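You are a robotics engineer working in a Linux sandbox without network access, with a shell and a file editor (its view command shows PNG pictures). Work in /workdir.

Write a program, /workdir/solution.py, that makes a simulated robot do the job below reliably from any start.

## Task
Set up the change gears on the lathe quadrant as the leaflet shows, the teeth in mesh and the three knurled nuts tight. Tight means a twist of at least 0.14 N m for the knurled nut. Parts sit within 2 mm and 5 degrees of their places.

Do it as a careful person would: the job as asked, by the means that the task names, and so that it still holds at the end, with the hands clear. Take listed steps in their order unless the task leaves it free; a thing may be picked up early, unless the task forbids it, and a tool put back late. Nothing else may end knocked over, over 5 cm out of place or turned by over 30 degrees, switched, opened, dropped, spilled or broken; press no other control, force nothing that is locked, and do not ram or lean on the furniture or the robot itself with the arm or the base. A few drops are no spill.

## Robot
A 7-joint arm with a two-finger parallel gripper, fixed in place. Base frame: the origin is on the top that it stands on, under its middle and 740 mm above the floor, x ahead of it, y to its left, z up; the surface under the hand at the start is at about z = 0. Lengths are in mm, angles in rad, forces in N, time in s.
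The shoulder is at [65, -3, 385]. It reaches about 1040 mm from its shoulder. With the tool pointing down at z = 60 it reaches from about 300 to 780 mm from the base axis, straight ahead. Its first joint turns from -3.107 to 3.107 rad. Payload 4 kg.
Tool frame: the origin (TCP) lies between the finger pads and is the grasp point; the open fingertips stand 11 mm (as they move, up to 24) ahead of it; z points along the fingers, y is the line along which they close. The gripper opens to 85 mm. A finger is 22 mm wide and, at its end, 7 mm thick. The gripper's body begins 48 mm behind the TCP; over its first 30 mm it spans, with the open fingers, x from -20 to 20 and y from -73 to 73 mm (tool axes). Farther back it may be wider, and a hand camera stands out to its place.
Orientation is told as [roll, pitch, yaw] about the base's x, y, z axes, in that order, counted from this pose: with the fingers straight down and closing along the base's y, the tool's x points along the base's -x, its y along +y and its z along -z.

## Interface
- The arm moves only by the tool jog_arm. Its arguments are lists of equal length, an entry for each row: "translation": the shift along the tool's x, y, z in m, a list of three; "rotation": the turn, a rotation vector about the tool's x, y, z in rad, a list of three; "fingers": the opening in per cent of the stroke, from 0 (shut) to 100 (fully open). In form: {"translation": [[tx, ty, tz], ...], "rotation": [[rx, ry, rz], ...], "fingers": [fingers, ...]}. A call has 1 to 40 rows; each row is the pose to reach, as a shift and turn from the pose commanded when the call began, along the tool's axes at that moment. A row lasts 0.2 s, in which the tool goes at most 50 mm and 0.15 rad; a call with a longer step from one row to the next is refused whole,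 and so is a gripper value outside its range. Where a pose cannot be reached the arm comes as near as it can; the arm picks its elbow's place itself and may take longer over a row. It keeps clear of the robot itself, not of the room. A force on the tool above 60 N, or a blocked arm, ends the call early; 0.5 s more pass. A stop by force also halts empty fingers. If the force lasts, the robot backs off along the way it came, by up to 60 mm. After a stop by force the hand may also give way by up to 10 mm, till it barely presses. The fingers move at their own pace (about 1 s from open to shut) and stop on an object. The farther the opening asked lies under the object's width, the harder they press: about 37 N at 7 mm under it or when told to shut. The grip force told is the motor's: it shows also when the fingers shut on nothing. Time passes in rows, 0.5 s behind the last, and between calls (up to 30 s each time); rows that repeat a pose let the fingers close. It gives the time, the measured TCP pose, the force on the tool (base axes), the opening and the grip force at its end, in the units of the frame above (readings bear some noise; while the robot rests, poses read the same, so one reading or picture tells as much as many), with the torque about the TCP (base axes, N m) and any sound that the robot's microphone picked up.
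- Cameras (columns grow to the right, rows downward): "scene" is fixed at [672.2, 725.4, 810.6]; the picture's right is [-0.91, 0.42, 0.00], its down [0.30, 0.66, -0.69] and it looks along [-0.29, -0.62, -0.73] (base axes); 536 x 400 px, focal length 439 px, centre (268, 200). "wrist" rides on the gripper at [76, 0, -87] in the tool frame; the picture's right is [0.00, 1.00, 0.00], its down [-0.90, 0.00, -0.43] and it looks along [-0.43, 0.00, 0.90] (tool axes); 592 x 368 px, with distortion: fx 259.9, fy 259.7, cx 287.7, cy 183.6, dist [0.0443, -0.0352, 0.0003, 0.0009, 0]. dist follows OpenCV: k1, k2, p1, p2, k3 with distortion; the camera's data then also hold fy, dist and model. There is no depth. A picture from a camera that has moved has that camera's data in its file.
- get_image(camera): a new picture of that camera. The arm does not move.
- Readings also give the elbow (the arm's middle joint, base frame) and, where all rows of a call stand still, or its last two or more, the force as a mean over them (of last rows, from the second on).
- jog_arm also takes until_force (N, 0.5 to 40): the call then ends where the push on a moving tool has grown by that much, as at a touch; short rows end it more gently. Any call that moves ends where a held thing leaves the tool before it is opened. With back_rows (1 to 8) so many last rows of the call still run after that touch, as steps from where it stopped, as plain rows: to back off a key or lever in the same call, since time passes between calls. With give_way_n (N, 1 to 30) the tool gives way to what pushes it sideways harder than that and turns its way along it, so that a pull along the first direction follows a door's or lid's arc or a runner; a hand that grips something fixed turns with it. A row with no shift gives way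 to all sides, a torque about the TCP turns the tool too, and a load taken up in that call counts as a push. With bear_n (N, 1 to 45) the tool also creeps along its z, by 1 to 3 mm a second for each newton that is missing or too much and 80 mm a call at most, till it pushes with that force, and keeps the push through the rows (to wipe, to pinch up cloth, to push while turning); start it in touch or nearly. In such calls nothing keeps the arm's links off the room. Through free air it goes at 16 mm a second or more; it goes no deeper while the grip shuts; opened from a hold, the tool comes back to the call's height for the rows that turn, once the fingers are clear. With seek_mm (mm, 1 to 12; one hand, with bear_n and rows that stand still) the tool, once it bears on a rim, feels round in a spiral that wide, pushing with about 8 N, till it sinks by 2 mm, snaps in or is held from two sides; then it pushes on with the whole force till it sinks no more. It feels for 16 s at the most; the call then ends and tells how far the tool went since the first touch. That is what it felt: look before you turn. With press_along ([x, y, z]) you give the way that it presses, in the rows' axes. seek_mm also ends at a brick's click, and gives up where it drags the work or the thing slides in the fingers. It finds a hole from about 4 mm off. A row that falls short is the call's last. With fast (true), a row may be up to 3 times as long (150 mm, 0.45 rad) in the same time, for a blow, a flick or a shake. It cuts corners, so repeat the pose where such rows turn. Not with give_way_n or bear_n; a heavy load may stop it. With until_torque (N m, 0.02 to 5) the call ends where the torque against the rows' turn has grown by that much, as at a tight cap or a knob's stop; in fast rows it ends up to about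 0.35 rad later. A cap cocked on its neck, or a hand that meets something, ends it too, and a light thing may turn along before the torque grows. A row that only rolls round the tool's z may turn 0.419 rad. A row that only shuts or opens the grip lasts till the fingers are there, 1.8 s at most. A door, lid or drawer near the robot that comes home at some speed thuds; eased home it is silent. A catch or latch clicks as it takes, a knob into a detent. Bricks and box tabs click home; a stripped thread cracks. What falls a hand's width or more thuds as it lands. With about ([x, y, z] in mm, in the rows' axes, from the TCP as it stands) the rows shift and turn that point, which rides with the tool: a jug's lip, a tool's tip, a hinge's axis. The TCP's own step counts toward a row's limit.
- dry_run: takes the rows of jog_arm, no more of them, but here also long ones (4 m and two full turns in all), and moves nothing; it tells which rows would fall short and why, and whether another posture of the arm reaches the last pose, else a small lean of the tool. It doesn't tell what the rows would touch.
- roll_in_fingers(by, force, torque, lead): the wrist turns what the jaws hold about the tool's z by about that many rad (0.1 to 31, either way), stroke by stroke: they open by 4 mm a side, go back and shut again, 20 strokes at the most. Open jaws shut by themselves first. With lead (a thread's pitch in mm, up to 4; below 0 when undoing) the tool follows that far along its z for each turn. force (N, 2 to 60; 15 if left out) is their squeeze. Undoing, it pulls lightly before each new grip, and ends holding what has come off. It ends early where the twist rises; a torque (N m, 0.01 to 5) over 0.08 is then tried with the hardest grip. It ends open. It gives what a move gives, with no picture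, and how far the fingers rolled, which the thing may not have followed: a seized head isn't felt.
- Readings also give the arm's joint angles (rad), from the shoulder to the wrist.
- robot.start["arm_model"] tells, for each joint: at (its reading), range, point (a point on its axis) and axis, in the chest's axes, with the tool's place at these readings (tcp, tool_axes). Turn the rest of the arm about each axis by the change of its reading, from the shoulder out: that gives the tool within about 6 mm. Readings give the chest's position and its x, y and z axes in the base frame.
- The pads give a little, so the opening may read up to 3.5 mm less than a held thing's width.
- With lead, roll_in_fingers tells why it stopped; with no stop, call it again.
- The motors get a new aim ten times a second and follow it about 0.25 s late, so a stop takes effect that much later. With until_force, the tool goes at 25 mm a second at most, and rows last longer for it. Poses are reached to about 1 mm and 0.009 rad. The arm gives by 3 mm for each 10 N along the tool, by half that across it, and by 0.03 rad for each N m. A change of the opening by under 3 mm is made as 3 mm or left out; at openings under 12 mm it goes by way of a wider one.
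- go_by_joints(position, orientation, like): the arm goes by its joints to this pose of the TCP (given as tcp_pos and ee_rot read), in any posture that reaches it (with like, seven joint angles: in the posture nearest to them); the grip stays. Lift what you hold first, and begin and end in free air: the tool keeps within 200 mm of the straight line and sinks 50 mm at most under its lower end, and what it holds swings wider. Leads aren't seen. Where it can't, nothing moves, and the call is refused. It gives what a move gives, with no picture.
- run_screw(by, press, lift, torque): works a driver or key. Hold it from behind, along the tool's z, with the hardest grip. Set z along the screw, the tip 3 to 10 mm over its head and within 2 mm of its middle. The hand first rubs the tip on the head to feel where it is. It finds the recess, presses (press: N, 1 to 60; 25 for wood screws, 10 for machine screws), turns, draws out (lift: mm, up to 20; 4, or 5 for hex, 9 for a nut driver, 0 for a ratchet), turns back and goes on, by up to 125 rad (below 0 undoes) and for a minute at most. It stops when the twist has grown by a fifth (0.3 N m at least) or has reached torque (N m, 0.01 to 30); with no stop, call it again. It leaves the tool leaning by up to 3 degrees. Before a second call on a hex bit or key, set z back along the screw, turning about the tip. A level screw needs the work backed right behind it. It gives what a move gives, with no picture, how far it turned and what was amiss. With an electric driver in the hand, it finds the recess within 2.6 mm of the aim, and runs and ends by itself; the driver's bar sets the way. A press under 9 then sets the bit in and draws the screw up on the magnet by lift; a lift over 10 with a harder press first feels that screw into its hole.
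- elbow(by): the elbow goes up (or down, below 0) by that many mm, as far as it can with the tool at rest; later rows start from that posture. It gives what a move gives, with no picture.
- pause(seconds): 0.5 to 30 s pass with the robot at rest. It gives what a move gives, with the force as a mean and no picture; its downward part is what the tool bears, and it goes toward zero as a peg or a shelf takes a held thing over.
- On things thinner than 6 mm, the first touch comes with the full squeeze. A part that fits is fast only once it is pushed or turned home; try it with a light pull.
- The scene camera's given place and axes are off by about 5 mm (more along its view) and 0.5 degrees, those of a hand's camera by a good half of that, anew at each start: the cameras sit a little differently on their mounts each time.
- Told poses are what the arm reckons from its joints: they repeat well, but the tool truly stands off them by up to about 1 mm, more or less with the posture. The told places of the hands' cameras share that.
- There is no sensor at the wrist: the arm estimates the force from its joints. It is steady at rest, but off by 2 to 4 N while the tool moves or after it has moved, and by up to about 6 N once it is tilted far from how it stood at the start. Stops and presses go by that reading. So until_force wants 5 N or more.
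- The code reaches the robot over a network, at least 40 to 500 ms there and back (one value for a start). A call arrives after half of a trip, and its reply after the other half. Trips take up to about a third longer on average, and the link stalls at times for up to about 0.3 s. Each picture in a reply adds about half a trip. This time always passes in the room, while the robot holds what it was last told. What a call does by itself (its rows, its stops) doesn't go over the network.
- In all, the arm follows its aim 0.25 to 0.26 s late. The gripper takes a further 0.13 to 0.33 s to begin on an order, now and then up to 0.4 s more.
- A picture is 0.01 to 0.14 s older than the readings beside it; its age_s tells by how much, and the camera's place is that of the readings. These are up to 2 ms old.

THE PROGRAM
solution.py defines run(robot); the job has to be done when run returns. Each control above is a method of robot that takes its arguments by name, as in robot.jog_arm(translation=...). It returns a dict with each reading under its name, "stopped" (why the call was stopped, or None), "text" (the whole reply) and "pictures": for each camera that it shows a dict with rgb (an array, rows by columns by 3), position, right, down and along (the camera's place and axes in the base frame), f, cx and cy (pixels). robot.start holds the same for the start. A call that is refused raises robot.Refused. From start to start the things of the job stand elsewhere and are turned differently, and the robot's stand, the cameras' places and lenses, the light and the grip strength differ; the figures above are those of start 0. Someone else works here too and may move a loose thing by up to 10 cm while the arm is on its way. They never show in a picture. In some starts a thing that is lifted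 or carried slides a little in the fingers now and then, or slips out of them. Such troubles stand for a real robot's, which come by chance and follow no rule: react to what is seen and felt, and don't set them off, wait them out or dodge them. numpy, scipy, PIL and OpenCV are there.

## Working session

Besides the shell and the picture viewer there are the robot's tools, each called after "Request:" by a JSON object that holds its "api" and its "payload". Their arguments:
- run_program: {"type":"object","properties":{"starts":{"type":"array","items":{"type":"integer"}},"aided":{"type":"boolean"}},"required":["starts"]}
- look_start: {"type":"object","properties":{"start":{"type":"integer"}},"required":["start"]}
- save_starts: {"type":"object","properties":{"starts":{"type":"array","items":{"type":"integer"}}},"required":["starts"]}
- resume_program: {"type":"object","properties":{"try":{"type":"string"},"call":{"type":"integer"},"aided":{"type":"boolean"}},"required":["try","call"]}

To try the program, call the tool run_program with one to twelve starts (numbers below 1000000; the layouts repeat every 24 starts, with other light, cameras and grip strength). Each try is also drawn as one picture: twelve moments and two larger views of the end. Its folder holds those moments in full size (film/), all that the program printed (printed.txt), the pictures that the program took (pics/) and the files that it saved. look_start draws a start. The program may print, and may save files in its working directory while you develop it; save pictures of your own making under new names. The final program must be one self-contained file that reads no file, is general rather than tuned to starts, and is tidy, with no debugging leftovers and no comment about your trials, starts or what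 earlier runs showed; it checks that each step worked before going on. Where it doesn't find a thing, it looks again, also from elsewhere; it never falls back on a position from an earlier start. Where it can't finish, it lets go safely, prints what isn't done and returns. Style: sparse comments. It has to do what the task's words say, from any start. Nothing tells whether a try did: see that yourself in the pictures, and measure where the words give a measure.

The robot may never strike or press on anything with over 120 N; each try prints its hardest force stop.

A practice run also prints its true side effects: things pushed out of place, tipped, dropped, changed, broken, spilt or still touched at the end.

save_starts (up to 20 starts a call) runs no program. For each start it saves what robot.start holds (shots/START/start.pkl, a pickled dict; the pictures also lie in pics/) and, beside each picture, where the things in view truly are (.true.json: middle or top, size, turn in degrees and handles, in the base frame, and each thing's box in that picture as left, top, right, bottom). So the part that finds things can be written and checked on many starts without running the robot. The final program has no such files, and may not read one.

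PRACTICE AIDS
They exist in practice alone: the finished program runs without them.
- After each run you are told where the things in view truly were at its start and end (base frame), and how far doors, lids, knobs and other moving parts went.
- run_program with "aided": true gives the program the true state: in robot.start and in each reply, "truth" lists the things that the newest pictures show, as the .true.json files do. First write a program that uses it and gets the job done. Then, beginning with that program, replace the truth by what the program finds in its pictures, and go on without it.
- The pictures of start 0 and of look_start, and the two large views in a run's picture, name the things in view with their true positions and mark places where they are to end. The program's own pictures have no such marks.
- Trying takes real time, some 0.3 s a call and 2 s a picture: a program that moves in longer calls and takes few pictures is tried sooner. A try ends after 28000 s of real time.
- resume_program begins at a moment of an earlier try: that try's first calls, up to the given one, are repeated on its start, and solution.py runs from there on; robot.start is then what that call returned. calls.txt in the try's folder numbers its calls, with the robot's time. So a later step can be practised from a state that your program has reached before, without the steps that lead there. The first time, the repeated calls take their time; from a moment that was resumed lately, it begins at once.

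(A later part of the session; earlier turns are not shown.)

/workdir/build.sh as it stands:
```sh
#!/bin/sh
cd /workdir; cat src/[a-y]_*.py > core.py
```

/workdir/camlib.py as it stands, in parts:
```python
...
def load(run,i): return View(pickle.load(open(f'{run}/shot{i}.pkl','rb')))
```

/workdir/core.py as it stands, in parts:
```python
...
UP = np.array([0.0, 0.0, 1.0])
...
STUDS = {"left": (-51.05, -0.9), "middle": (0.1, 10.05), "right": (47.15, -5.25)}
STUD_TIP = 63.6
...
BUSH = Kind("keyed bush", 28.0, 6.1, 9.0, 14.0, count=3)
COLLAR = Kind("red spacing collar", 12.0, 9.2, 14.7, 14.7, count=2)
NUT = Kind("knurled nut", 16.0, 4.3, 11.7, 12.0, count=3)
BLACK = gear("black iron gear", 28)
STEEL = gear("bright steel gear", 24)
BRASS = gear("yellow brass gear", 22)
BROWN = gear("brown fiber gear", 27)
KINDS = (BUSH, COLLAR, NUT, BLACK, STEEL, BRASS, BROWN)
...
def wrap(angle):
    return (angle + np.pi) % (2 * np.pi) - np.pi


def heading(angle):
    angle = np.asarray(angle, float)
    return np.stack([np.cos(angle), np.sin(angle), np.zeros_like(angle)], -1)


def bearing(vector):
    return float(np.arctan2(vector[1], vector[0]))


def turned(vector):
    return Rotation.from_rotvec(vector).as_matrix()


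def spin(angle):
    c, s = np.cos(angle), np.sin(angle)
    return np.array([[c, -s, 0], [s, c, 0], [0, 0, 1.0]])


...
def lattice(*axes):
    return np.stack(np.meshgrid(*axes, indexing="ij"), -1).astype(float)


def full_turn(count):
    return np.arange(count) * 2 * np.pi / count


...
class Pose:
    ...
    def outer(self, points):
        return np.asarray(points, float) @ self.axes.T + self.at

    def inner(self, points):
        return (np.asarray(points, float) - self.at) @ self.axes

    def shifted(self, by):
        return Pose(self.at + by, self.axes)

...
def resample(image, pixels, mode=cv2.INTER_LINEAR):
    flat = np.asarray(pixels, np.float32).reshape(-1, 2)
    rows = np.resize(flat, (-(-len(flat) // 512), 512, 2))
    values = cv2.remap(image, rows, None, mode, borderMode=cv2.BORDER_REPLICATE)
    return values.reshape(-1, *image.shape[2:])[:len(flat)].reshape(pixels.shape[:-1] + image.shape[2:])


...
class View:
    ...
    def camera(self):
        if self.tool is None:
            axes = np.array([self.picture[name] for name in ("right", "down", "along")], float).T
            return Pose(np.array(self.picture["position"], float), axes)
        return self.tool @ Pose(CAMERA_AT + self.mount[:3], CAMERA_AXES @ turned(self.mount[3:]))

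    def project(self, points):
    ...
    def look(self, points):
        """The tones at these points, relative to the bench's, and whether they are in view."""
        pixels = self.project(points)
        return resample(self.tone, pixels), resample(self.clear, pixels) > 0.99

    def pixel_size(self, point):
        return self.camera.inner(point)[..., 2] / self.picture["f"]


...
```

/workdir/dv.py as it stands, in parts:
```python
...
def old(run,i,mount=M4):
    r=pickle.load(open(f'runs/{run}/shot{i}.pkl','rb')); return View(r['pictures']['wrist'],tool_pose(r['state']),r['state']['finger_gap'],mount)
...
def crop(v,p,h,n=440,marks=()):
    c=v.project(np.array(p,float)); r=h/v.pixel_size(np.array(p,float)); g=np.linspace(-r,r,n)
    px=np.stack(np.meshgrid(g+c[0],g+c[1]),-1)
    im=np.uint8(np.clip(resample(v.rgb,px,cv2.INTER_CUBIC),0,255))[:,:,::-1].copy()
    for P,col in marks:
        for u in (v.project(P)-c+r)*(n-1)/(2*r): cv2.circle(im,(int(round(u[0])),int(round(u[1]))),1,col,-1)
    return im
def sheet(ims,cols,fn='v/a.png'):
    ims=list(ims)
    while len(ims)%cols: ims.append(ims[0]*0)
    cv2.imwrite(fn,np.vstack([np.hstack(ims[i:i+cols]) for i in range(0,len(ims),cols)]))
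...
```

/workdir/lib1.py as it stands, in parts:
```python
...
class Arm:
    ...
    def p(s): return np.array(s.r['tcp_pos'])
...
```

View /workdir/v/a.png

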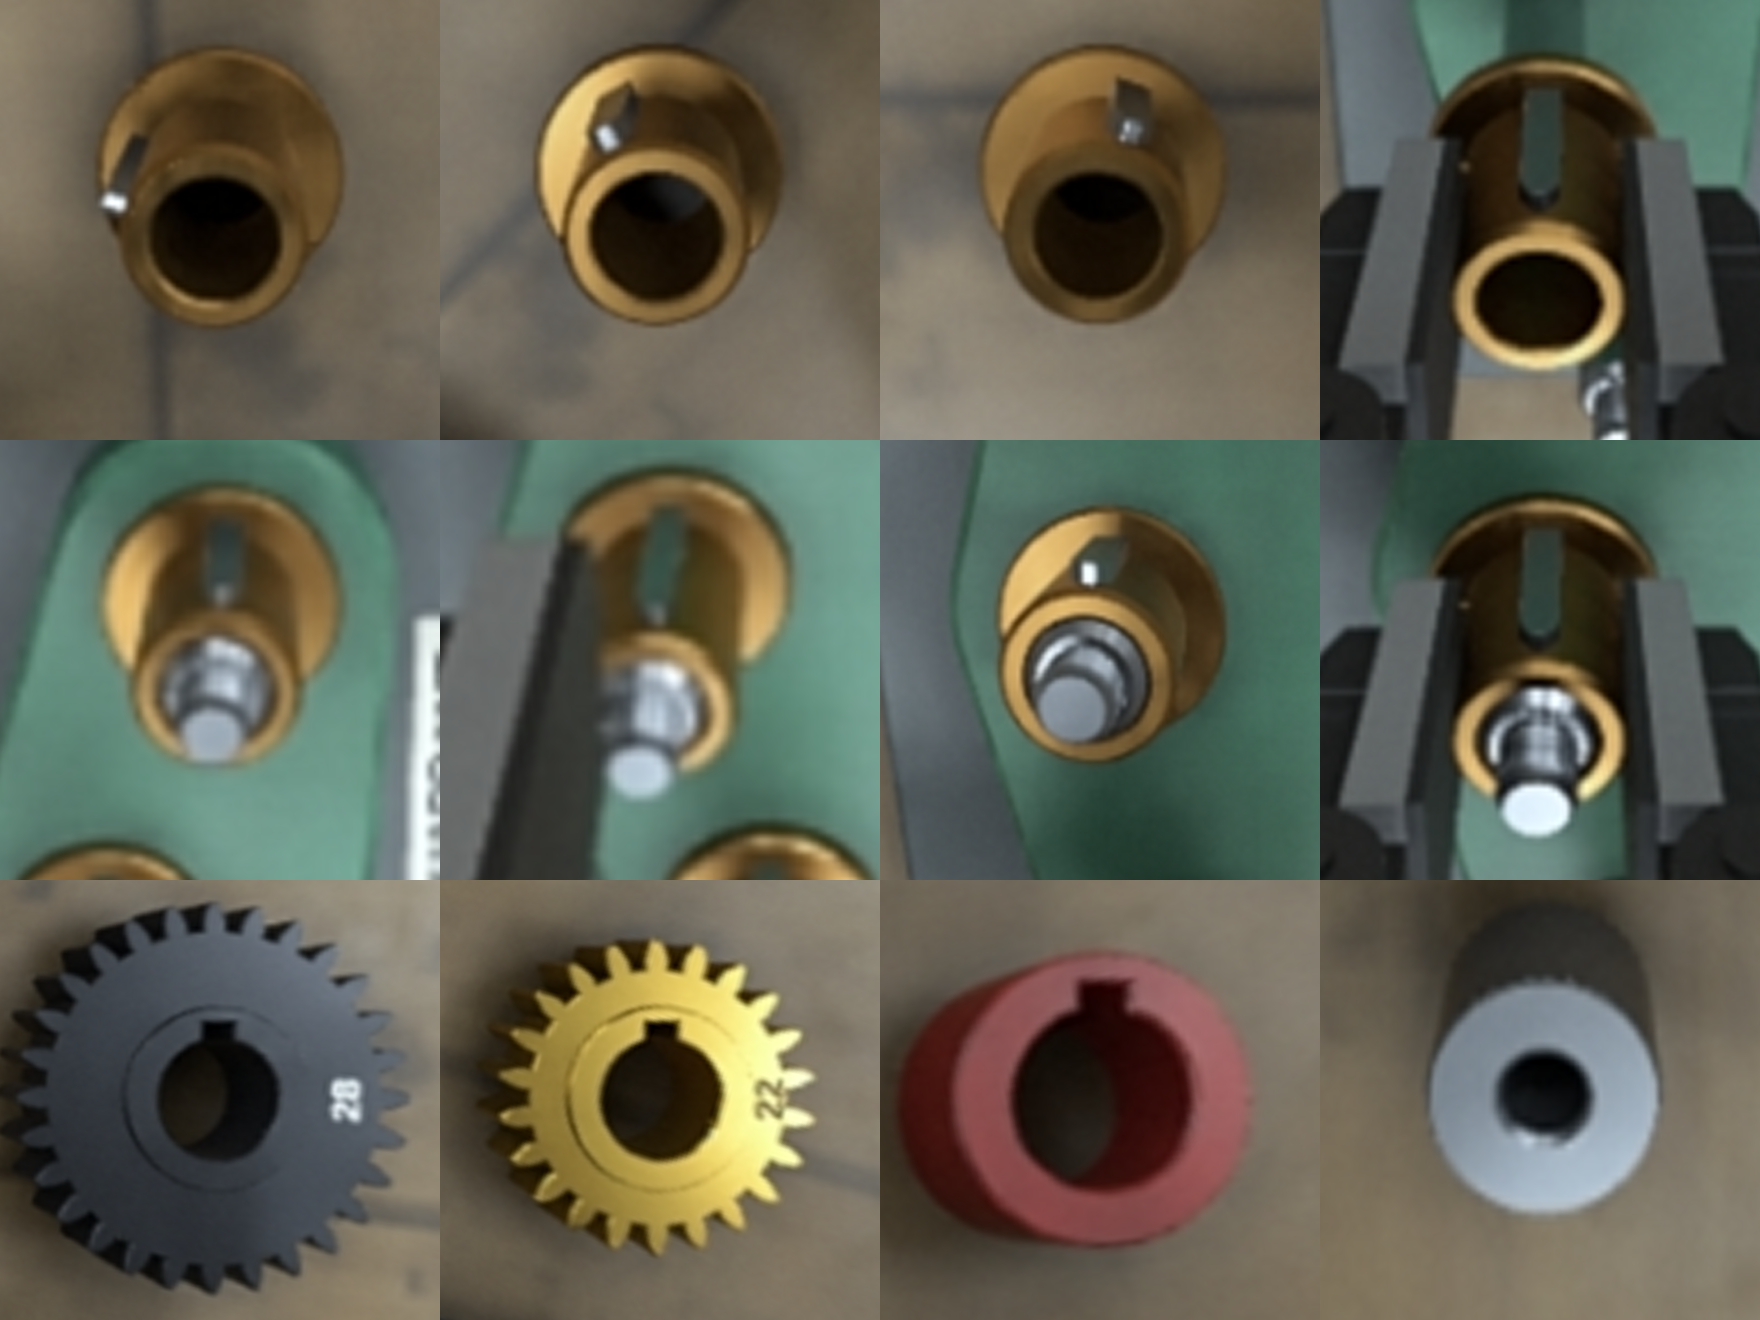

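```bash
cd /workdir; cat > t3.py <<'E'
from dv import *
import json
Q=pickle.load(open('Q.pkl','rb'))
for s in range(24):
    k=s if s in Q else s+24
    q=Pose(Q[k][0],spin(Q[k][1])); T=json.load(open(f'shots/{s}/pics/000_scene.true.json'))['things']
    L=[t for t in T if 'leaflet' in t['name']]; d=pickle.load(open(f'shots/{s}/start.pkl','rb'))
    out=f"{s} q r={np.hypot(q.at[0]-60,q.at[1]):.0f} az={np.degrees(bearing(q.at-[60,0,0])):.0f} yaw={np.degrees(q.yaw):.0f} base{q.inner([0,0,0])[:2].round()} tcp{q.inner(d['tcp_pos']).round()}"
    for l in L:
        lp=Pose(np.array([*l['centre'][:2],0]),spin(np.radians(l['yaw'])))
        out+=f" | {l['name'][:6]} {q.inner(lp.at)[:2].round()} {np.degrees(wrap(lp.yaw-q.yaw)):.0f}"
        if 'change' in l['name']:
            P=[(t['name'][:5],lp.inner(t['centre'])[:2]) for t in T if 'leaflet' not in t['name']]
            out+=' near:'+' '.join(f'{n}{p.round()}' for n,p in P if np.hypot(max(abs(p[0])-210,0),max(abs(p[1])-96,0))<90)
    print(out,len(T),{t['name'] for t in T}-{k.name for k in KINDS}-{'change gear leaflet'})
print(d['arm_model'])
E
python t3.py; cat runs/008_start4/printed.txt | tail -30; cat runs/008_start4/calls.txt | tail -5
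```

```text
0 q r=391 az=22 yaw=-137 base[ 409. -178.] tcp[ -60. -312.  312.] 12 set()
1 q r=582 az=70 yaw=45 base[-569. -206.] tcp[-375.  211.  334.] 16 {'pump dowel', 'hex drive shaft', 'brass thumb nut'}
2 q r=444 az=34 yaw=-2 base[-422. -258.] tcp[ 117. -328.  331.] 12 set()
3 q r=554 az=69 yaw=47 base[-555. -164.] tcp[-106.  -34.  329.] 13 {'pump dowel'}
4 q r=476 az=30 yaw=1 base[-475. -231.] tcp[-25.  73. 313.] | change [ 80. 324.] 1 near: 13 set()
5 q r=524 az=28 yaw=-3 base[-511. -268.] tcp[-75.  56. 351.] | change [-107.  297.] 6 near:brigh[ -45. -178.] 13 set()
6 q r=426 az=-17 yaw=-44 base[-423. -234.] tcp[  36. -194.  331.] 12 set()
7 q r=534 az=25 yaw=-0 base[-541. -232.] tcp[-321.  227.  284.] | change [-85. 319.] 8 near: 16 {'pump dowel', 'hex drive shaft', 'brass thumb nut'}
8 q r=501 az=28 yaw=1 base[-509. -220.] tcp[-53.  67. 308.] | change [ 68. 324.] 1 near:red s[ 207. -171.] knurl[-145. -144.] 13 set()
9 q r=524 az=29 yaw=-0 base[-519. -252.] tcp[-344.  180.  327.] 16 {'pump dowel', 'hex drive shaft', 'brass thumb nut'}
10 q r=533 az=27 yaw=-2 base[-526. -262.] tcp[-50.  -0. 372.] | change [-74. 305.] 4 near:keyed[ -39. -162.] red s[ 271. -157.] 13 set()
11 q r=532 az=26 yaw=-2 base[-528. -255.] tcp[-302.  240.  308.] 16 {'pump dowel', 'hex drive shaft', 'brass thumb nut'}
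12 q r=536 az=26 yaw=3 base[-552. -210.] tcp[-211.  149.  341.] | change [ 28. 318.] -2 near:red s[-133. -135.] red s[ 220. -154.] knurl[  12. -152.] 16 {'hex drive shaft', 'brass thumb nut', 'vane holder'}
13 q r=477 az=41 yaw=-175 base[445. 277.] tcp[ 200. -113.  365.] 12 set()
14 q r=581 az=69 yaw=51 base[-589. -137.] tcp[ -92. -354.  371.] 12 set()
15 q r=576 az=25 yaw=-0 base[-582. -245.] tcp[-185.  -99.  339.] 16 {'pump dowel', 'hex drive shaft', 'brass thumb nut', 'vane holder'}
16 q r=562 az=25 yaw=-0 base[-566. -244.] tcp[-424.  166.  321.] 16 {'pump dowel', 'hex drive shaft', 'brass thumb nut'}
17 q r=435 az=-19 yaw=-48 base[-421. -255.] tcp[ 33. -37. 366.] 12 set()
18 q r=374 az=13 yaw=-136 base[ 364. -234.] tcp[-176. -293.  320.] 13 {'carbon vane'}
19 q r=547 az=70 yaw=46 base[-540. -182.] tcp[ -19. -297.  321.] 12 set()
20 q r=526 az=27 yaw=-0 base[-528. -241.] tcp[-114.  -97.  363.] 12 set()
21 q r=399 az=64 yaw=-95 base[ 376. -208.] tcp[-104.   47.  316.] | change [ 71. 322.] 3 near:knurl[-225. -165.] 16 {'pump dowel', 'carbon vane', 'brass thumb nut'}
22 q r=443 az=34 yaw=-1 base[-423. -254.] tcp[-22. 102. 362.] | change [-16. 304.] 3 near:keyed[ 276. -135.] brown[ 104. -181.] knurl[ 206. -159.] 13 set()
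23 q r=528 az=27 yaw=-1 base[-526. -249.] tcp[   0. -107.  283.] 12 set()
{'at': [-0.1665, 0.64787, -0.7271, 1.53502, 0.4585, 1.13481, 2.4857], 'range': [[-3.05433, 3.05433], [-2.19911, 2.19911], [-3.05433, 3.05433], [0.03491, 2.53073], [-3.05433, 3.05433], [-2.04204, 2.04204], [-3.05433, 3.05433]], 'point': [[60.0, 0.0, -128.3], [59.1, -5.3, 0.0], [183.3, -32.6, 167.8], [305.9, -48.4, 338.1], [453.1, 72.1, 252.7], [529.1, 130.8, 208.0], [529.1, 130.9, 40.5]], 'axis': [[0.0, 0.0, 1.0], [0.1658, 0.9862, 0.0], [-0.5951, 0.1, -0.7974], [-0.3988, 0.8246, 0.4011], [-0.7185, -0.5528, 0.4221], [-0.6098, 0.7925, -0.0001], [-0.0003, -0.0002, 1.0]], 'slides': [False, False, False, False, False, False, False], 'tcp': [529.1, 130.9, -101.5], 'tool_axes': [[-1.0, 0.0001, -0.0003], [0.0001, 1.0, 0.0002], [0.0003, 0.0002, -1.0]]}
above [433.6 238.7  92.2] [-0.2  0.3 -0.4] [-3. -0.  3.] [-0.3, -0.1, -0.4] [0.01, 0.09, 0.16] 29.2 37.9 387.1 ["joints allow a turn about the tool's z of: [3.491, -4.538]"]
ins [433.6 238.7  60.2] [ 0.5  0.1 17.7] [-3. -0.  3.] [0.0, 0.9, -0.7] [-0.03, -0.06, 0.29] 29.2 37.8 390.1 ["joints allow a turn about the tool's z of: [3.491, -4.538]", "stopped in row 10: the force on the tool changed by as much as was asked; the commanded pose now lies on the row's line, as far along as the tool got"]
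  bottom at 52.71608636080535
seek [434.1 238.8  77.9] [ 0.4  0.2 -0.8] [  6.   2. -17.] [-2.4, 3.3, 8.1] [-0.09, 0.2, 0.01] 29.2 37.5 407.6 ['mean force: [-2.73, 0.22, 7.66]', "joints allow a turn about the tool's z of: [3.491, -4.538]", 'the tool went since the first touch: [0.3, -0.2, -0.8]']
  bottom at 51.91608636080534
open [434.5 239.   77.1] [ 0.  -0.2 -0.1] [0. 0. 0.] [-0.9, 0.5, 0.2] [-0.11, -0.13, 0.12] 38.0 0.0 409.7 ['mean force: [-0.74, 0.46, 0.18]', "joints allow a turn about the tool's z of: [3.491, -4.538]"]
nut
grip [516.  76.  27.] [ 0.  -0.1  0.1] [2. 0. 2.] [-0.6, -0.5, 1.3] [0.07, -0.16, 0.28] 23.2 37.5 418.9 ['mean force: [-0.58, -0.52, 1.15]', "joints allow a turn about the tool's z of: [3.84, -4.189]"]
above [484.7 249.7  94. ] [-0.3  0.2 -0.2] [2. 0. 2.] [-1.3, 0.5, -1.0] [0.2, -0.32, 0.2] 23.2 38.2 424.3 ["joints allow a turn about the tool's z of: [3.316, -4.538]"]
ins [484.7 249.7  85. ] [0.2 0.4 4.1] [2. 0. 2.] [-0.7, -0.2, 2.3] [0.07, -0.09, 0.16] 23.2 36.9 426.4 ["joints allow a turn about the tool's z of: [3.316, -4.538]", "stopped in row 6: the force on the tool changed by as much as was asked; the commanded pose now lies on the row's line, as far along as the tool got"]
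  bottom at 62.08730335567584
roll [484.9 250.1  89.1] [-0.2  0.  -2.6] [   15.   -14. -2970.] [-0.5, 1.5, 1.2] [-0.22, -0.16, 0.19] 34.8 0.2 488.5 ['mean force: [-0.43, 1.54, 1.28]', 'fingers rolled: 15.533', 'strokes: 6']
roll [484.9 250.1  89.1] [-0.1  0.  -5.5] [   -7.   -11. -2983.] [-0.7, -0.7, 0.0] [0.09, -0.19, 0.14] 34.8 0.0 561.6 ['mean force: [-0.61, -0.72, -0.03]', 'fingers rolled: 15.708', 'strokes: 6']
roll [484.9 250.1  89.1] [-0.1 -0.5 -6.8] [  -13.     1. -1949.] [-0.3, 1.5, 0.0] [-0.23, -0.01, 0.08] 34.4 0.0 601.8 ['mean force: [-0.44, 1.53, 0.0]', 'fingers rolled: 5.62', 'strokes: 4', 'stopped: the twist at the wrist rose to the torque asked for']
roll [484.9 250.1  89.1] [-0.2 -0.5 -6.9] [  -12.    -1. -2007.] [-0.1, 1.8, -0.6] [-0.25, 0.02, 0.18] 35.6 0.0 613.9 ['mean force: [-0.26, 1.75, -0.61]', 'fingers rolled: 0.035', 'strokes: 2', 'stopped: the twist at the wrist rose to the torque asked for']
roll [484.9 250.1  89.1] [ 0.  -0.2 -6.8] [  -12.    -1. -2031.] [-0.1, -0.4, 0.3] [0.0, 0.12, 0.16] 35.6 0.0 625.9 ['mean force: [-0.14, -0.37, 0.42]', 'fingers rolled: 0.017', 'strokes: 2', 'stopped: the twist at the wrist rose to the torque asked for']
open [484.9 249.9  82.3] [-0.1 -0.1 -0.1] [0. 0. 0.] [-0.2, -0.3, 0.3] [-0.01, 0.12, 0.17] 32.8 0.0 627.4 ['mean force: [-0.12, -0.44, 0.33]', "joints allow a turn about the tool's z of: [1.396, -6.283]"]
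nut
grip [605. 164.  27.] [ 0.  0. -0.] [ 2. -2. -1.] [-0.6, -0.6, 0.3] [0.0, -0.03, 0.19] 23.6 37.6 641.0 ['mean force: [-0.47, -0.61, 0.16]', "joints allow a turn about the tool's z of: [3.491, -4.014]"]
above [433.6 238.7  94. ] [-0.1 -0.1  0.4] [2. 4. 2.] [-0.4, 0.7, 0.5] [-0.31, 0.11, 0.04] 23.6 38.4 646.9 ["joints allow a turn about the tool's z of: [3.491, -4.712]"]
ins [433.6 238.7  85. ] [-0.2  0.   9. ] [2. 4. 2.] [-2.2, 0.9, 0.5] [-0.18, -0.13, -0.04] 23.6 37.5 648.6 ["joints allow a turn about the tool's z of: [3.491, -4.712]", "stopped in row 4: the force on the tool changed by as much as was asked; the commanded pose now lies on the row's line, as far along as the tool got"]
  bottom at 66.98730335567585
seek [433.4 238.7  94. ] [ 0.   0.3 -5.6] [  1. -16.   0.] [-0.9, 0.6, 1.9] [0.04, 0.06, 0.17] 22.8 36.4 651.9 ['mean force: [-2.71, 0.29, 7.01]', "joints allow a turn about the tool's z of: [3.491, -4.712]", 'the tool went since the first touch: [-0.1, 0.1, -5.1]', 'stopped in row 4: it sank and bears again, or is held from two sides; the commanded pose is now the measured one']
  bottom at 61.387303355675854
roll [433.4 239.   88.4] [-0.1  0.3 -3. ] [ -45.   20. 3136.] [-1.6, 0.1, 0.0] [-0.1, -0.24, 0.04] 34.8 0.0 714.7 ['mean force: [-1.55, 0.12, -0.13]', 'fingers rolled: 15.708', 'strokes: 6']
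roll [433.4 239.   88.4] [ 0.1  0.4 -5.5] [ -23.   20. 3135.] [-0.2, 0.1, 0.7] [0.02, -0.01, 0.13] 34.8 0.1 787.3 ['mean force: [-0.16, -0.04, 0.66]', 'fingers rolled: 15.708', 'strokes: 6']
roll [433.4 239.   88.4] [ 0.1  0.  -7.4] [   -4.    -8. -2064.] [-0.8, 0.3, 0.8] [0.15, 0.0, 0.13] 34.4 0.0 828.0 ['mean force: [-0.86, 0.35, 0.81]', 'fingers rolled: 5.62', 'strokes: 4', 'stopped: the twist at the wrist rose to the torque asked for']
roll [433.4 239.   88.4] [ 0.2  0.2 -7.4] [   -5.    -3. -2080.] [0.7, 0.6, 0.5] [-0.17, -0.03, -0.12] 35.6 0.1 839.7 ['mean force: [0.9, 0.66, 0.5]', 'fingers rolled: 0.0', 'strokes: 2', 'stopped: the twist at the wrist rose to the torque asked for']
roll [433.4 239.   88.4] [ 0.3  0.2 -7.4] [   -6.    -2. -2089.] [0.2, 0.3, -0.1] [0.07, -0.01, 0.15] 35.6 0.0 851.7 ['mean force: [0.23, 0.5, -0.02]', 'fingers rolled: 0.0', 'strokes: 2', 'stopped: the twist at the wrist rose to the torque asked for']
open [433.7 239.2  81. ] [-0.1  0.   0. ] [0. 0. 0.] [0.4, 0.4, -0.2] [0.06, 0.01, 0.15] 32.8 0.0 853.2 ['mean force: [0.26, 0.41, -0.09]', "joints allow a turn about the tool's z of: [1.396, -6.283]"]
172 851.7 s roll_in_fingers
173 851.9 s get_image
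174 853.2 s jog_arm
175 854.8 s jog_arm
176 855.0 s get_image
```

```bash
cd /workdir; df -h . | tail -1; cat runs/008_start4/pics/011_wrist.json; echo; head -12 runs/008_start4/calls.txt; head -8 runs/008_start4/printed.txt | cut -c1-200; ls -la --time-style=full-iso runs runs/008_start4 | head -24
cat > src/c_fit.py <<'E'


# ---------------------------------------------------------------- outlines

def rim(points, outward, along, face):
    """Edge samples: a point, a step off its face, a step along the edge, a spot on the face."""
    return np.stack(np.broadcast_arrays(points, points + outward / 10, points + along / 10, face), 1)


def arc(radius, face_radius, z, angles):
    ray = heading(angles)
    return rim(radius * ray + z * UP, np.sign(radius - face_radius) * ray,
               heading(angles + np.pi / 2), face_radius * ray + z * UP)


def border(corners, z, spacing, inset):
    """Straight edges with their face on the left."""
    corners = np.array([[x, y, z] for x, y in corners], float)
    edges = []
    for start, end in zip(corners[:-1], corners[1:]):
        length = np.linalg.norm(end - start)
        count, along = max(2, round(length / spacing)), (end - start) / length
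        points = start + np.outer((np.arange(count) + 1) / (count + 1), end - start)
        outward = np.cross(along, UP)
        edges.append(rim(points, outward, along, points - inset * outward))
    return np.vstack(edges)


def rectangle(x, y, length, width):
    return [(x + i * length / 2, y + j * width / 2) for i, j in ((-1, -1), (1, -1), (1, 1), (-1, 1), (-1, -1))]


def teeth_outline(kind):
    n, z = kind.teeth, kind.height
    tooth = np.vstack([border([(n - 2.9, -1.85), (n + 2.2, -0.65)], z, 2.5, 1),
                       border([(n + 2.2, 0.65), (n - 2.9, 1.85)], z, 2.5, 1)])
    tooth[:, 3] = [n - 4.2, 0, z]
    tooth = np.vstack([tooth, arc(n - 2.5, n - 4.2, z, np.array([np.pi / n]))])
    return np.vstack([tooth @ spin(angle).T for angle in full_turn(n)])


KEYWAY = border([(8.85, 2.5), (11.7, 2.5), (11.7, -2.5), (8.85, -2.5)], 12.0, 1.0, 1.5)
QUADRANT = np.vstack([border(rectangle(0, 0, 178.8, 94.1), 6.4, 6, 3),
                      border(rectangle(0.17, -35.8, 74.2, 11.2), 8.0, 2.5, 1.2)])
STUD_TIPS = np.vstack([arc(3.0, 0.5, STUD_TIP, full_turn(16)) + [x, y, 0] for x, y in STUDS.values()])


def hidden_by_barrel(points, eye):
    """Whether a bush's barrel stands between these points and the eye, all in its frame."""
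    rise = (BUSH.height - points[..., 2]) / (eye[2] - points[..., 2])
    way = (eye - points)[..., :2] * rise[..., None]
    nearest = np.clip(-(points[..., :2] * way).sum(-1) / ((way * way).sum(-1) + 1e-9), 0, 1)
    return np.linalg.norm(points[..., :2] + nearest[..., None] * way, axis=-1) < BUSH.radius + 0.2


def round_outline(kind, eye):
    """The edges of a part that don't depend on how it is turned."""
    z = kind.height
    if kind is BUSH:
        flange = arc(13.85, 12.0, 3.6, full_turn(48))
        return np.vstack([arc(6.2, 7.4, z, full_turn(32)), arc(8.6, 7.4, z, full_turn(32)),
                          flange[~hidden_by_barrel(flange[:, 3], eye)]])
    if kind.teeth:
        return np.vstack([arc(kind.bore, 12.6, z, full_turn(48)), arc(14.0, 12.6, z, full_turn(16))])
    middle = (kind.bore + kind.radius) / 2
    return np.vstack([arc(kind.bore, middle, z, full_turn(32)), arc(kind.radius, middle, z, full_turn(48))])


def full_outline(kind, eye):
    edges = round_outline(kind, eye)
    if kind in (BUSH, NUT):
        return edges
    edges = edges[np.linalg.norm(edges[:, 0, :2] - [kind.bore, 0], axis=1) > 3]
    if kind.teeth:
        edges = np.vstack([edges[np.hypot(*edges[:, 0, :2].T) < 13], teeth_outline(kind)])
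    return np.vstack([edges, KEYWAY])


def normals(pixels):
    along = pixels[..., 2, :] - pixels[..., 0, :]
    normal = along[..., ::-1] * [1, -1] / (np.linalg.norm(along, axis=-1, keepdims=True) + 1e-9)
    return normal * np.sign((normal * (pixels[..., 1, :] - pixels[..., 0, :])).sum(-1, keepdims=True))


def evidence(view, edges, reach=1.3):
    """How well the picture shows these edges: about 0 by chance, up to 1."""
    pixels = view.project(edges)
    on, step = pixels[..., 0, :], reach * normals(pixels)
    inside, outside, face = (resample(view.tone, at) for at in (on - step, on + step, pixels[..., 3, :]))
    off_face, on_face = (np.linalg.norm((tone - face) * [1, 2, 2], axis=-1) for tone in (outside, inside))
    seen = resample(view.clear, on) > 0.99
    votes = seen * (off_face - on_face) / (off_face + on_face + 0.15)
    return votes.sum(-1) / np.maximum(seen.sum(-1), 0.5 * seen.shape[-1])


def best_shift(view, edges, span, step, reach=1.3):
    steps = np.arange(-span, span + 0.01, step)
    shifts = lattice(steps, steps, [0]).reshape(-1, 3)
    return shifts[evidence(view, edges + shifts[:, None, None], reach).argmax()]


def find_edges(view, pixels, span):
    """Where the picture's edges lie beside the expected ones, with their normals and weights."""
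    on, normal = pixels[:, 0], normals(pixels)
    steps = np.arange(-span - 1.25, span + 1.3, 0.25)
    profile = resample(view.rgb, on[:, None] + steps[:, None] * normal[:, None], cv2.INTER_CUBIC)
    slope, steps = np.linalg.norm(profile[:, 6:] - profile[:, :-6], axis=2), steps[3:-3]
    before, here, after = slope[:, :-2], slope[:, 1:-1], slope[:, 2:]
    rank = np.sqrt(here) * ((here >= before) & (here > after)) * np.exp(-0.7 * (steps[1:-1] / span) ** 2)
    pick = np.arange(len(on)), rank.argmax(1)
    bend = np.minimum(before[pick] - 2 * here[pick] + after[pick], -1e-6)
    offset = steps[pick[1] + 1] + 0.25 * np.clip((before[pick] - after[pick]) / (2 * bend), -1, 1)
    weight = np.clip(here[pick] / 25 - 0.2, 0, 1) * (rank[pick] > 0) * (resample(view.clear, on) > 0.99)
    return on + offset[:, None] * normal, normal, weight


def adjust(views, predict, spread, spans, first=None):
    """Fits parameters, expected within `spread` of zero, so that predict's pixels meet the edges."""
    spread = np.append(spread, 0.3)
    values = np.zeros(len(spread))
    for span in spans:
        pixels = predict(values[:-1])
        starts, first = pixels if first is None else first, None
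        found, normal, weight = map(np.concatenate, zip(*map(find_edges, views, starts, [span] * len(views))))

        def misses(trial):
            return ((np.concatenate(predict(trial[:-1]))[:, 0] - found) * normal).sum(1) + trial[-1]

        miss = misses(values)
        slopes = np.stack([(misses(values + nudge) - miss) * 100 for nudge in np.diag(spread / 100)], 1)
        change, trust = np.zeros(len(spread)), weight
        for _ in range(6):
            system = slopes.T * (trust / 0.5 ** 2)
            change = np.linalg.solve(system @ slopes + np.eye(len(spread)), -system @ miss - values / spread)
            trust = weight / (1 + ((miss + slopes @ change) / (span / 4)) ** 2)
        values = values + change * spread
    predict(values[:-1])
    return values[:-1], trust.sum() / max(weight.sum(), 1)


def moved(pose, values, pivot=0.0):
    """The pose shifted and turned along its own axes, about a point on its z."""
    axes = turned(values[3:])
    return pose @ Pose(values[:3] + pivot * (UP - axes[:, 2]), axes)


def level(values):
    return np.array([values[0], values[1], 0, 0, 0, values[2]])


def calibrate(views, quadrant):
    """Refines the wrist camera's mount together with the quadrant's pose."""
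    mount, edges = views[0].mount, np.vstack([QUADRANT, STUD_TIPS])
    before = mount.copy()

    def predict(values):
        mount[:] = before + values[3:]
        return [view.project(moved(quadrant, level(values)).outer(edges)) for view in views]

    first = [view.project(quadrant.outer(edges) + best_shift(view, quadrant.outer(QUADRANT), 9, 0.75))
             for view in views]
    values, fit = adjust(views, predict, [5, 5, 0.05] + [3] * 3 + [0.006] * 3, (4, 4, 3, 2, 2, 1.5), first)
    return moved(quadrant, level(values)), fit


def fit_quadrant(view, quadrant, spread, spans):
    edges = np.vstack([QUADRANT, STUD_TIPS])
    values, _ = adjust([view], lambda values: [view.project(moved(quadrant, level(values)).outer(edges))],
                       spread, spans)
    return moved(quadrant, level(values))


def fit_outline(view, kind, pose, spread, spans=(2.5, 2, 1.5)):
    """Refines a part's pose; `spread` is how far off it may be along and about its own axes."""
    edges, pivot = full_outline(kind, pose.inner(view.camera.at)), kind.height / 2
    values, _ = adjust([view], lambda values: [view.project(moved(pose, values, pivot).outer(edges))],
                       spread, spans)
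    pose = moved(pose, values, pivot)
    return pose, float(evidence(view, pose.outer(edges)))


def turns_of(points, angles):
    return np.stack([points @ spin(angle).T for angle in angles])


def keyway_turn(view, kind, pose, angles):
    """By which of these angles the part has to be turned to match its keyway and teeth."""
    score = evidence(view, pose.outer(turns_of(KEYWAY, angles)))
    if kind.teeth:
        score = score + evidence(view, pose.outer(turns_of(teeth_outline(kind), angles)))
    return angles[score.argmax()], score.max()


def key_turn(view, pose, angles, bare_from=4.0):
    """Likewise for a bush, by the grey of its key against the bronze."""
    top = lattice([9.7, 10.4], [-1.2, 0, 1.2], [25.0]).reshape(-1, 3)
    front = lattice([11.0], [-1.2, 0, 1.2], np.arange(bare_from + 2, 24, 3)).reshape(-1, 3)
    key, eye = np.vstack([top, front]), pose.inner(view.camera.at)
    facing = np.clip((heading(angles) @ eye - 11) / eye[2] * 2, 0, 1)
    weight = np.where(np.arange(len(key)) < len(top), 1, facing[:, None])
    greys = []
    for aside in (0, 0.42, -0.42):
        points = turns_of(key, angles + aside)
        tone, seen = view.look(pose.outer(points))
        greys.append(tone[..., 2] - tone[..., 1])
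        if not aside:
            weight = weight * seen * ~hidden_by_barrel(points, eye)
    flanks = 0.7 * np.maximum(greys[1], greys[2]) + 0.3 * np.minimum(greys[1], greys[2])
    score = (weight * np.clip(greys[0] - flanks, -1, 1)).sum(1) / (weight.sum(1) + 2)
    best = angles[score.argmax()]
    share = np.clip(score - 0.6 * score.max(), 0, None) * (abs(wrap(angles - best)) < 0.3) + 1e-9
    return best + np.average(wrap(angles - best), weights=share), score.max()


def measure(view, kind, guess, span):
    """The pose of a part that stands near the guess, how well it matches, and how clear its key is."""
    pose = Pose(np.array(guess, float))
    size = view.pixel_size(pose.at)
    for reach, step in ((2.0, 1.6 * size), (1.3, 0.6 * size)):
        edges = pose.outer(round_outline(kind, pose.inner(view.camera.at)))
        pose, span = pose.shifted(best_shift(view, edges, span, step, reach)), 2 * size
    clarity = 1.0
    if kind not in (BUSH, NUT):
        turn, clarity = keyway_turn(view, kind, pose, full_turn(360))
        pose = Pose(pose.at, spin(turn))
    pose, match = fit_outline(view, kind, pose, [2, 2, 0.01, 1e-4, 1e-4, 0.1])
    if kind is BUSH:
        turn, clarity = key_turn(view, Pose(pose.at), full_turn(180))
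        pose = Pose(pose.at, spin(turn))
    return Pose(pose.at * [1, 1, 0] + guess[2] * UP, spin(pose.yaw)), match, clarity
E
sh build.sh; cat > t4.py <<'E'
from dv import *
import time
mount=np.zeros(6)
V=[old('006_start4',i,mount) for i in range(8)]
for v in V: print(v.tool.at,np.degrees(v.tool.yaw))
for sel in ((0,1,2,3,4,5,6,7),(0,1,2),(0,2,3),(4,5,6)):
    mount[:]=0;t=time.time()
    q,f=calibrate([V[i] for i in sel],Pose(np.array([486,237,0.]),spin(.01))); print(q.at,q.yaw,f,mount[:3],mount[3:]*1000,time.time()-t)
ims=[]
T=[(12,BLACK,374,0,-83),(13,BRASS,441,147,-74),(14,COLLAR,358,207,-99),(15,NUT,516,76,0),(16,BROWN,309,362,84),(17,STEEL,259,193,-31),(11,BUSH,412,311,-8),(10,BUSH,555,308,-27),(9,BUSH,555,308,-27)]
T=[(old('005_start4',i),*r) for i,*r in T]+[(old('006_start4',i),BUSH,620,277,72) for i in (15,16,17)]
for v,k,x,y,a in T:
    t=time.time();p,m,c=measure(v,k,[x+4,y-5,0],10); print(k.name,p.at[:2]-[x,y],round(np.degrees(p.yaw)-a,1),round(m,2),round(c,2),round(time.time()-t,2),[round(measure(v,o,[x+4,y-5,0],10)[1],2) for o in KINDS])
    ims.append(crop(v,p.outer([0,0,k.height*.7]),k.reach*1.3+4,marks=[(p.outer(full_outline(k,p.inner(v.camera.at)))[:,0],(255,255,0))]))
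sheet(ims,4)
E
python t4.py
```

```text
/dev/vda        252G  1.6G   80G   2% /
{"position": [561.3, 251.7, 189.8], "right": [0.0007, -1.0, 0.0022], "down": [-0.9047, 0.0003, 0.4262], "along": [-0.4262, -0.0022, -0.9047], "f": 259.9, "cx": 287.7, "cy": 183.6, "fy": 259.7, "dist": [0.0443, -0.0352, 0.0003, 0.0009, 0], "model": "radial", "age_s": 0.09}
1 10.0 s go_by_joints
2 12.1 s jog_arm
3 14.2 s jog_arm
4 16.0 s jog_arm
5 18.1 s jog_arm
6 20.0 s go_by_joints
7 21.2 s jog_arm
8 21.4 s get_image
9 26.9 s jog_arm
10 27.1 s get_image
11 44.4 s jog_arm
12 46.5 s jog_arm
bush
grip [412.  311.   36.3] [0.  0.3 0.1] [ 2. -2.  0.] [-1.6, 0.4, 1.4] [-0.02, -0.28, 0.05] 18.0 27.3 16.0 ['mean force: [-1.71, 0.58, 1.29]', "joints allow a turn about the tool's z of: [3.142, -4.887
above [484.7 249.7 103.3] [-0.3  0.   0. ] [-2. -4.  1.] [-0.5, -1.0, -0.1] [0.17, 0.02, 0.16] 18.0 27.3 21.2 ["joints allow a turn about the tool's z of: [3.316, -4.538]"]
ins [484.7 249.7  55.3] [0.2 0.3 7.1] [-2. -4.  1.] [-0.4, -0.3, 1.7] [-0.18, -0.11, 0.13] 18.0 27.2 26.9 ["joints allow a turn about the tool's z of: [3.491, -4.538]", "stopped in row 24: the force o
  bottom at 26.139659131757718
seek [484.9 250.   62.4] [ 0.4 -0.1 -1.4] [  4.   2. -16.] [-4.0, 1.9, 8.0] [-0.1, -0.12, 0.22] 18.0 27.2 44.4 ['mean force: [-0.76, 0.21, 8.08]', "joints allow a turn about the tool's z of: [3.491, -
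  bottom at 24.73965913175772
open [485.3 249.9  61. ] [ 0.  -0.2  0. ] [0. 0. 0.] [-1.2, 0.4, 0.4] [-0.06, -0.24, 0.21] 26.8 0.1 46.5 ['mean force: [-1.22, 0.24, 0.45]', "joints allow a turn about the tool's z of: [3.491, -4.538]
runs:
total 32
drwxr-xr-x 8 agent agent 4096 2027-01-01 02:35:14.333413309 +0000 .
drwxr-xr-x 8 agent agent 4096 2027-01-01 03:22:26.475342991 +0000 ..
drwxr-xr-x 3 agent agent 4096 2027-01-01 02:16:52.046259711 +0000 002_start1
drwxr-xr-x 4 agent agent 4096 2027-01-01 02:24:32.561389852 +0000 004_start4
drwxr-xr-x 4 agent agent 4096 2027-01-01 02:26:35.289394338 +0000 005_start4
drwxr-xr-x 4 agent agent 4096 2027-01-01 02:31:04.557404179 +0000 006_start4
drwxr-xr-x 4 agent agent 4096 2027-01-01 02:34:11.661411018 +0000 007_start4
drwxr-xr-x 4 agent agent 4096 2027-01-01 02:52:57.089452151 +0000 008_start4

runs/008_start4:
total 28616
drwxr-xr-x 4 agent agent    4096 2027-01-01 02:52:57.089452151 +0000 .
drwxr-xr-x 8 agent agent    4096 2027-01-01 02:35:14.333413309 +0000 ..
-rw-r--r-- 1 agent agent    3656 1970-01-01 00:00:00.000000000 +0000 calls.txt
drwxr-xr-x 2 agent agent    4096 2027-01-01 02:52:57.073452151 +0000 film
-rw-r--r-- 1 agent agent 1657250 1970-01-01 00:00:00.000000000 +0000 film.png
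drwxr-xr-x 2 agent agent    4096 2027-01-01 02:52:30.725628556 +0000 pics
-rw-r--r-- 1 agent agent   16477 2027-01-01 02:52:29.156690389 +0000 printed.txt
-rw-r--r-- 1 agent agent  655293 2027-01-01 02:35:31.553413938 +0000 shot0.pkl
-rw-r--r-- 1 agent agent  655747 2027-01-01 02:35:38.229744195 +0000 shot1.pkl
-rw-r--r-- 1 agent agent  655746 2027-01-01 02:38:08.765149233 +0000 shot10.pkl
-rw-r--r-- 1 agent agent  655296 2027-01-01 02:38:47.691044663 +0000 shot11.pkl
[497.4 216.2 109.5] -89.98833038494769
[492.3 226.8  82. ] -45.29762236474347
[493.6 222.3  91.3] 0.3204354469738349
[533.4 221.7 173.2] -0.09125232892150532
[491.4 217.4  82.6] 44.78196034912574
[497.7 219.2  91.4] 90.10292194397385
[489.7 221.9  81.7] 0.2058438879476828
[497.6 179.1 103.4] -90.10292194397385
[484.7  239.74   0.  ] -0.0016595462776613163 0.7173861724128818 [-0.24  3.31  0.93] [0.51 3.39 0.9 ] 0.4200882911682129
[484.4  239.58   0.  ] 0.004952798359486524 0.7606909199329364 [-0.49  2.88  1.  ] [ 1.44  6.61 -4.68] 0.1355137825012207
[484.67 239.71   0.  ] -0.0023549202506010104 0.7632840199197536 [0.02 3.58 1.13] [-1.04  2.55  1.18] 0.13706111907958984
[484.82 239.88   0.  ] -0.0047346545381082294 0.7248336952531641 [-0.15  3.38  0.79] [0.92 2.66 3.52] 0.13652944564819336
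black iron gear [ 0.71 -0.09] -0.3 0.6 1.22 0.06 [0.31, 0.3, 0.26, 0.6, 0.29, 0.28, 0.46]
yellow brass gear [ 0.31 -0.23] -0.1 0.62 1.18 0.05 [0.36, 0.32, 0.26, 0.24, 0.31, 0.62, 0.27]
red spacing collar [-0.31 -0.07] -0.1 0.67 0.83 0.03 [0.31, 0.67, 0.32, 0.24, 0.26, 0.29, 0.25]
knurled nut [ 0.27 -0.41] -0.1 0.63 1.0 0.02 [0.25, 0.27, 0.63, 0.15, 0.16, 0.17, 0.15]
brown fiber gear [0.73 0.15] 0.0 0.64 1.21 0.05 [0.33, 0.3, 0.21, 0.47, 0.31, 0.29, 0.64]
bright steel gear [ 0.25 -0.06] 0.0 0.7 1.35 0.05 [0.37, 0.31, 0.22, 0.29, 0.7, 0.36, 0.32]
keyed bush [-0.18  0.12] 0.1 0.58 0.71 0.03 [0.58, 0.25, 0.25, 0.11, 0.14, 0.14, 0.12]
keyed bush [-0.47 -0.76] -6.5 0.59 0.46 0.02 [0.59, 0.3, 0.21, 0.14, 0.15, 0.18, 0.14]
keyed bush [-0.44 -0.9 ] -6.4 0.68 0.44 0.02 [0.68, 0.36, 0.27, 0.13, 0.15, 0.17, 0.15]
keyed bush [0.19 0.11] -4.1 0.49 0.25 0.03 [0.49, 0.22, 0.25, 0.13, 0.15, 0.15, 0.13]
keyed bush [0.13 0.21] -3.5 0.59 0.36 0.03 [0.59, 0.24, 0.1, 0.12, 0.14, 0.14, 0.13]
keyed bush [-0.03  0.66] 0.1 0.55 0.46 0.03 [0.55, 0.24, 0.17, 0.13, 0.14, 0.16, 0.14]
```

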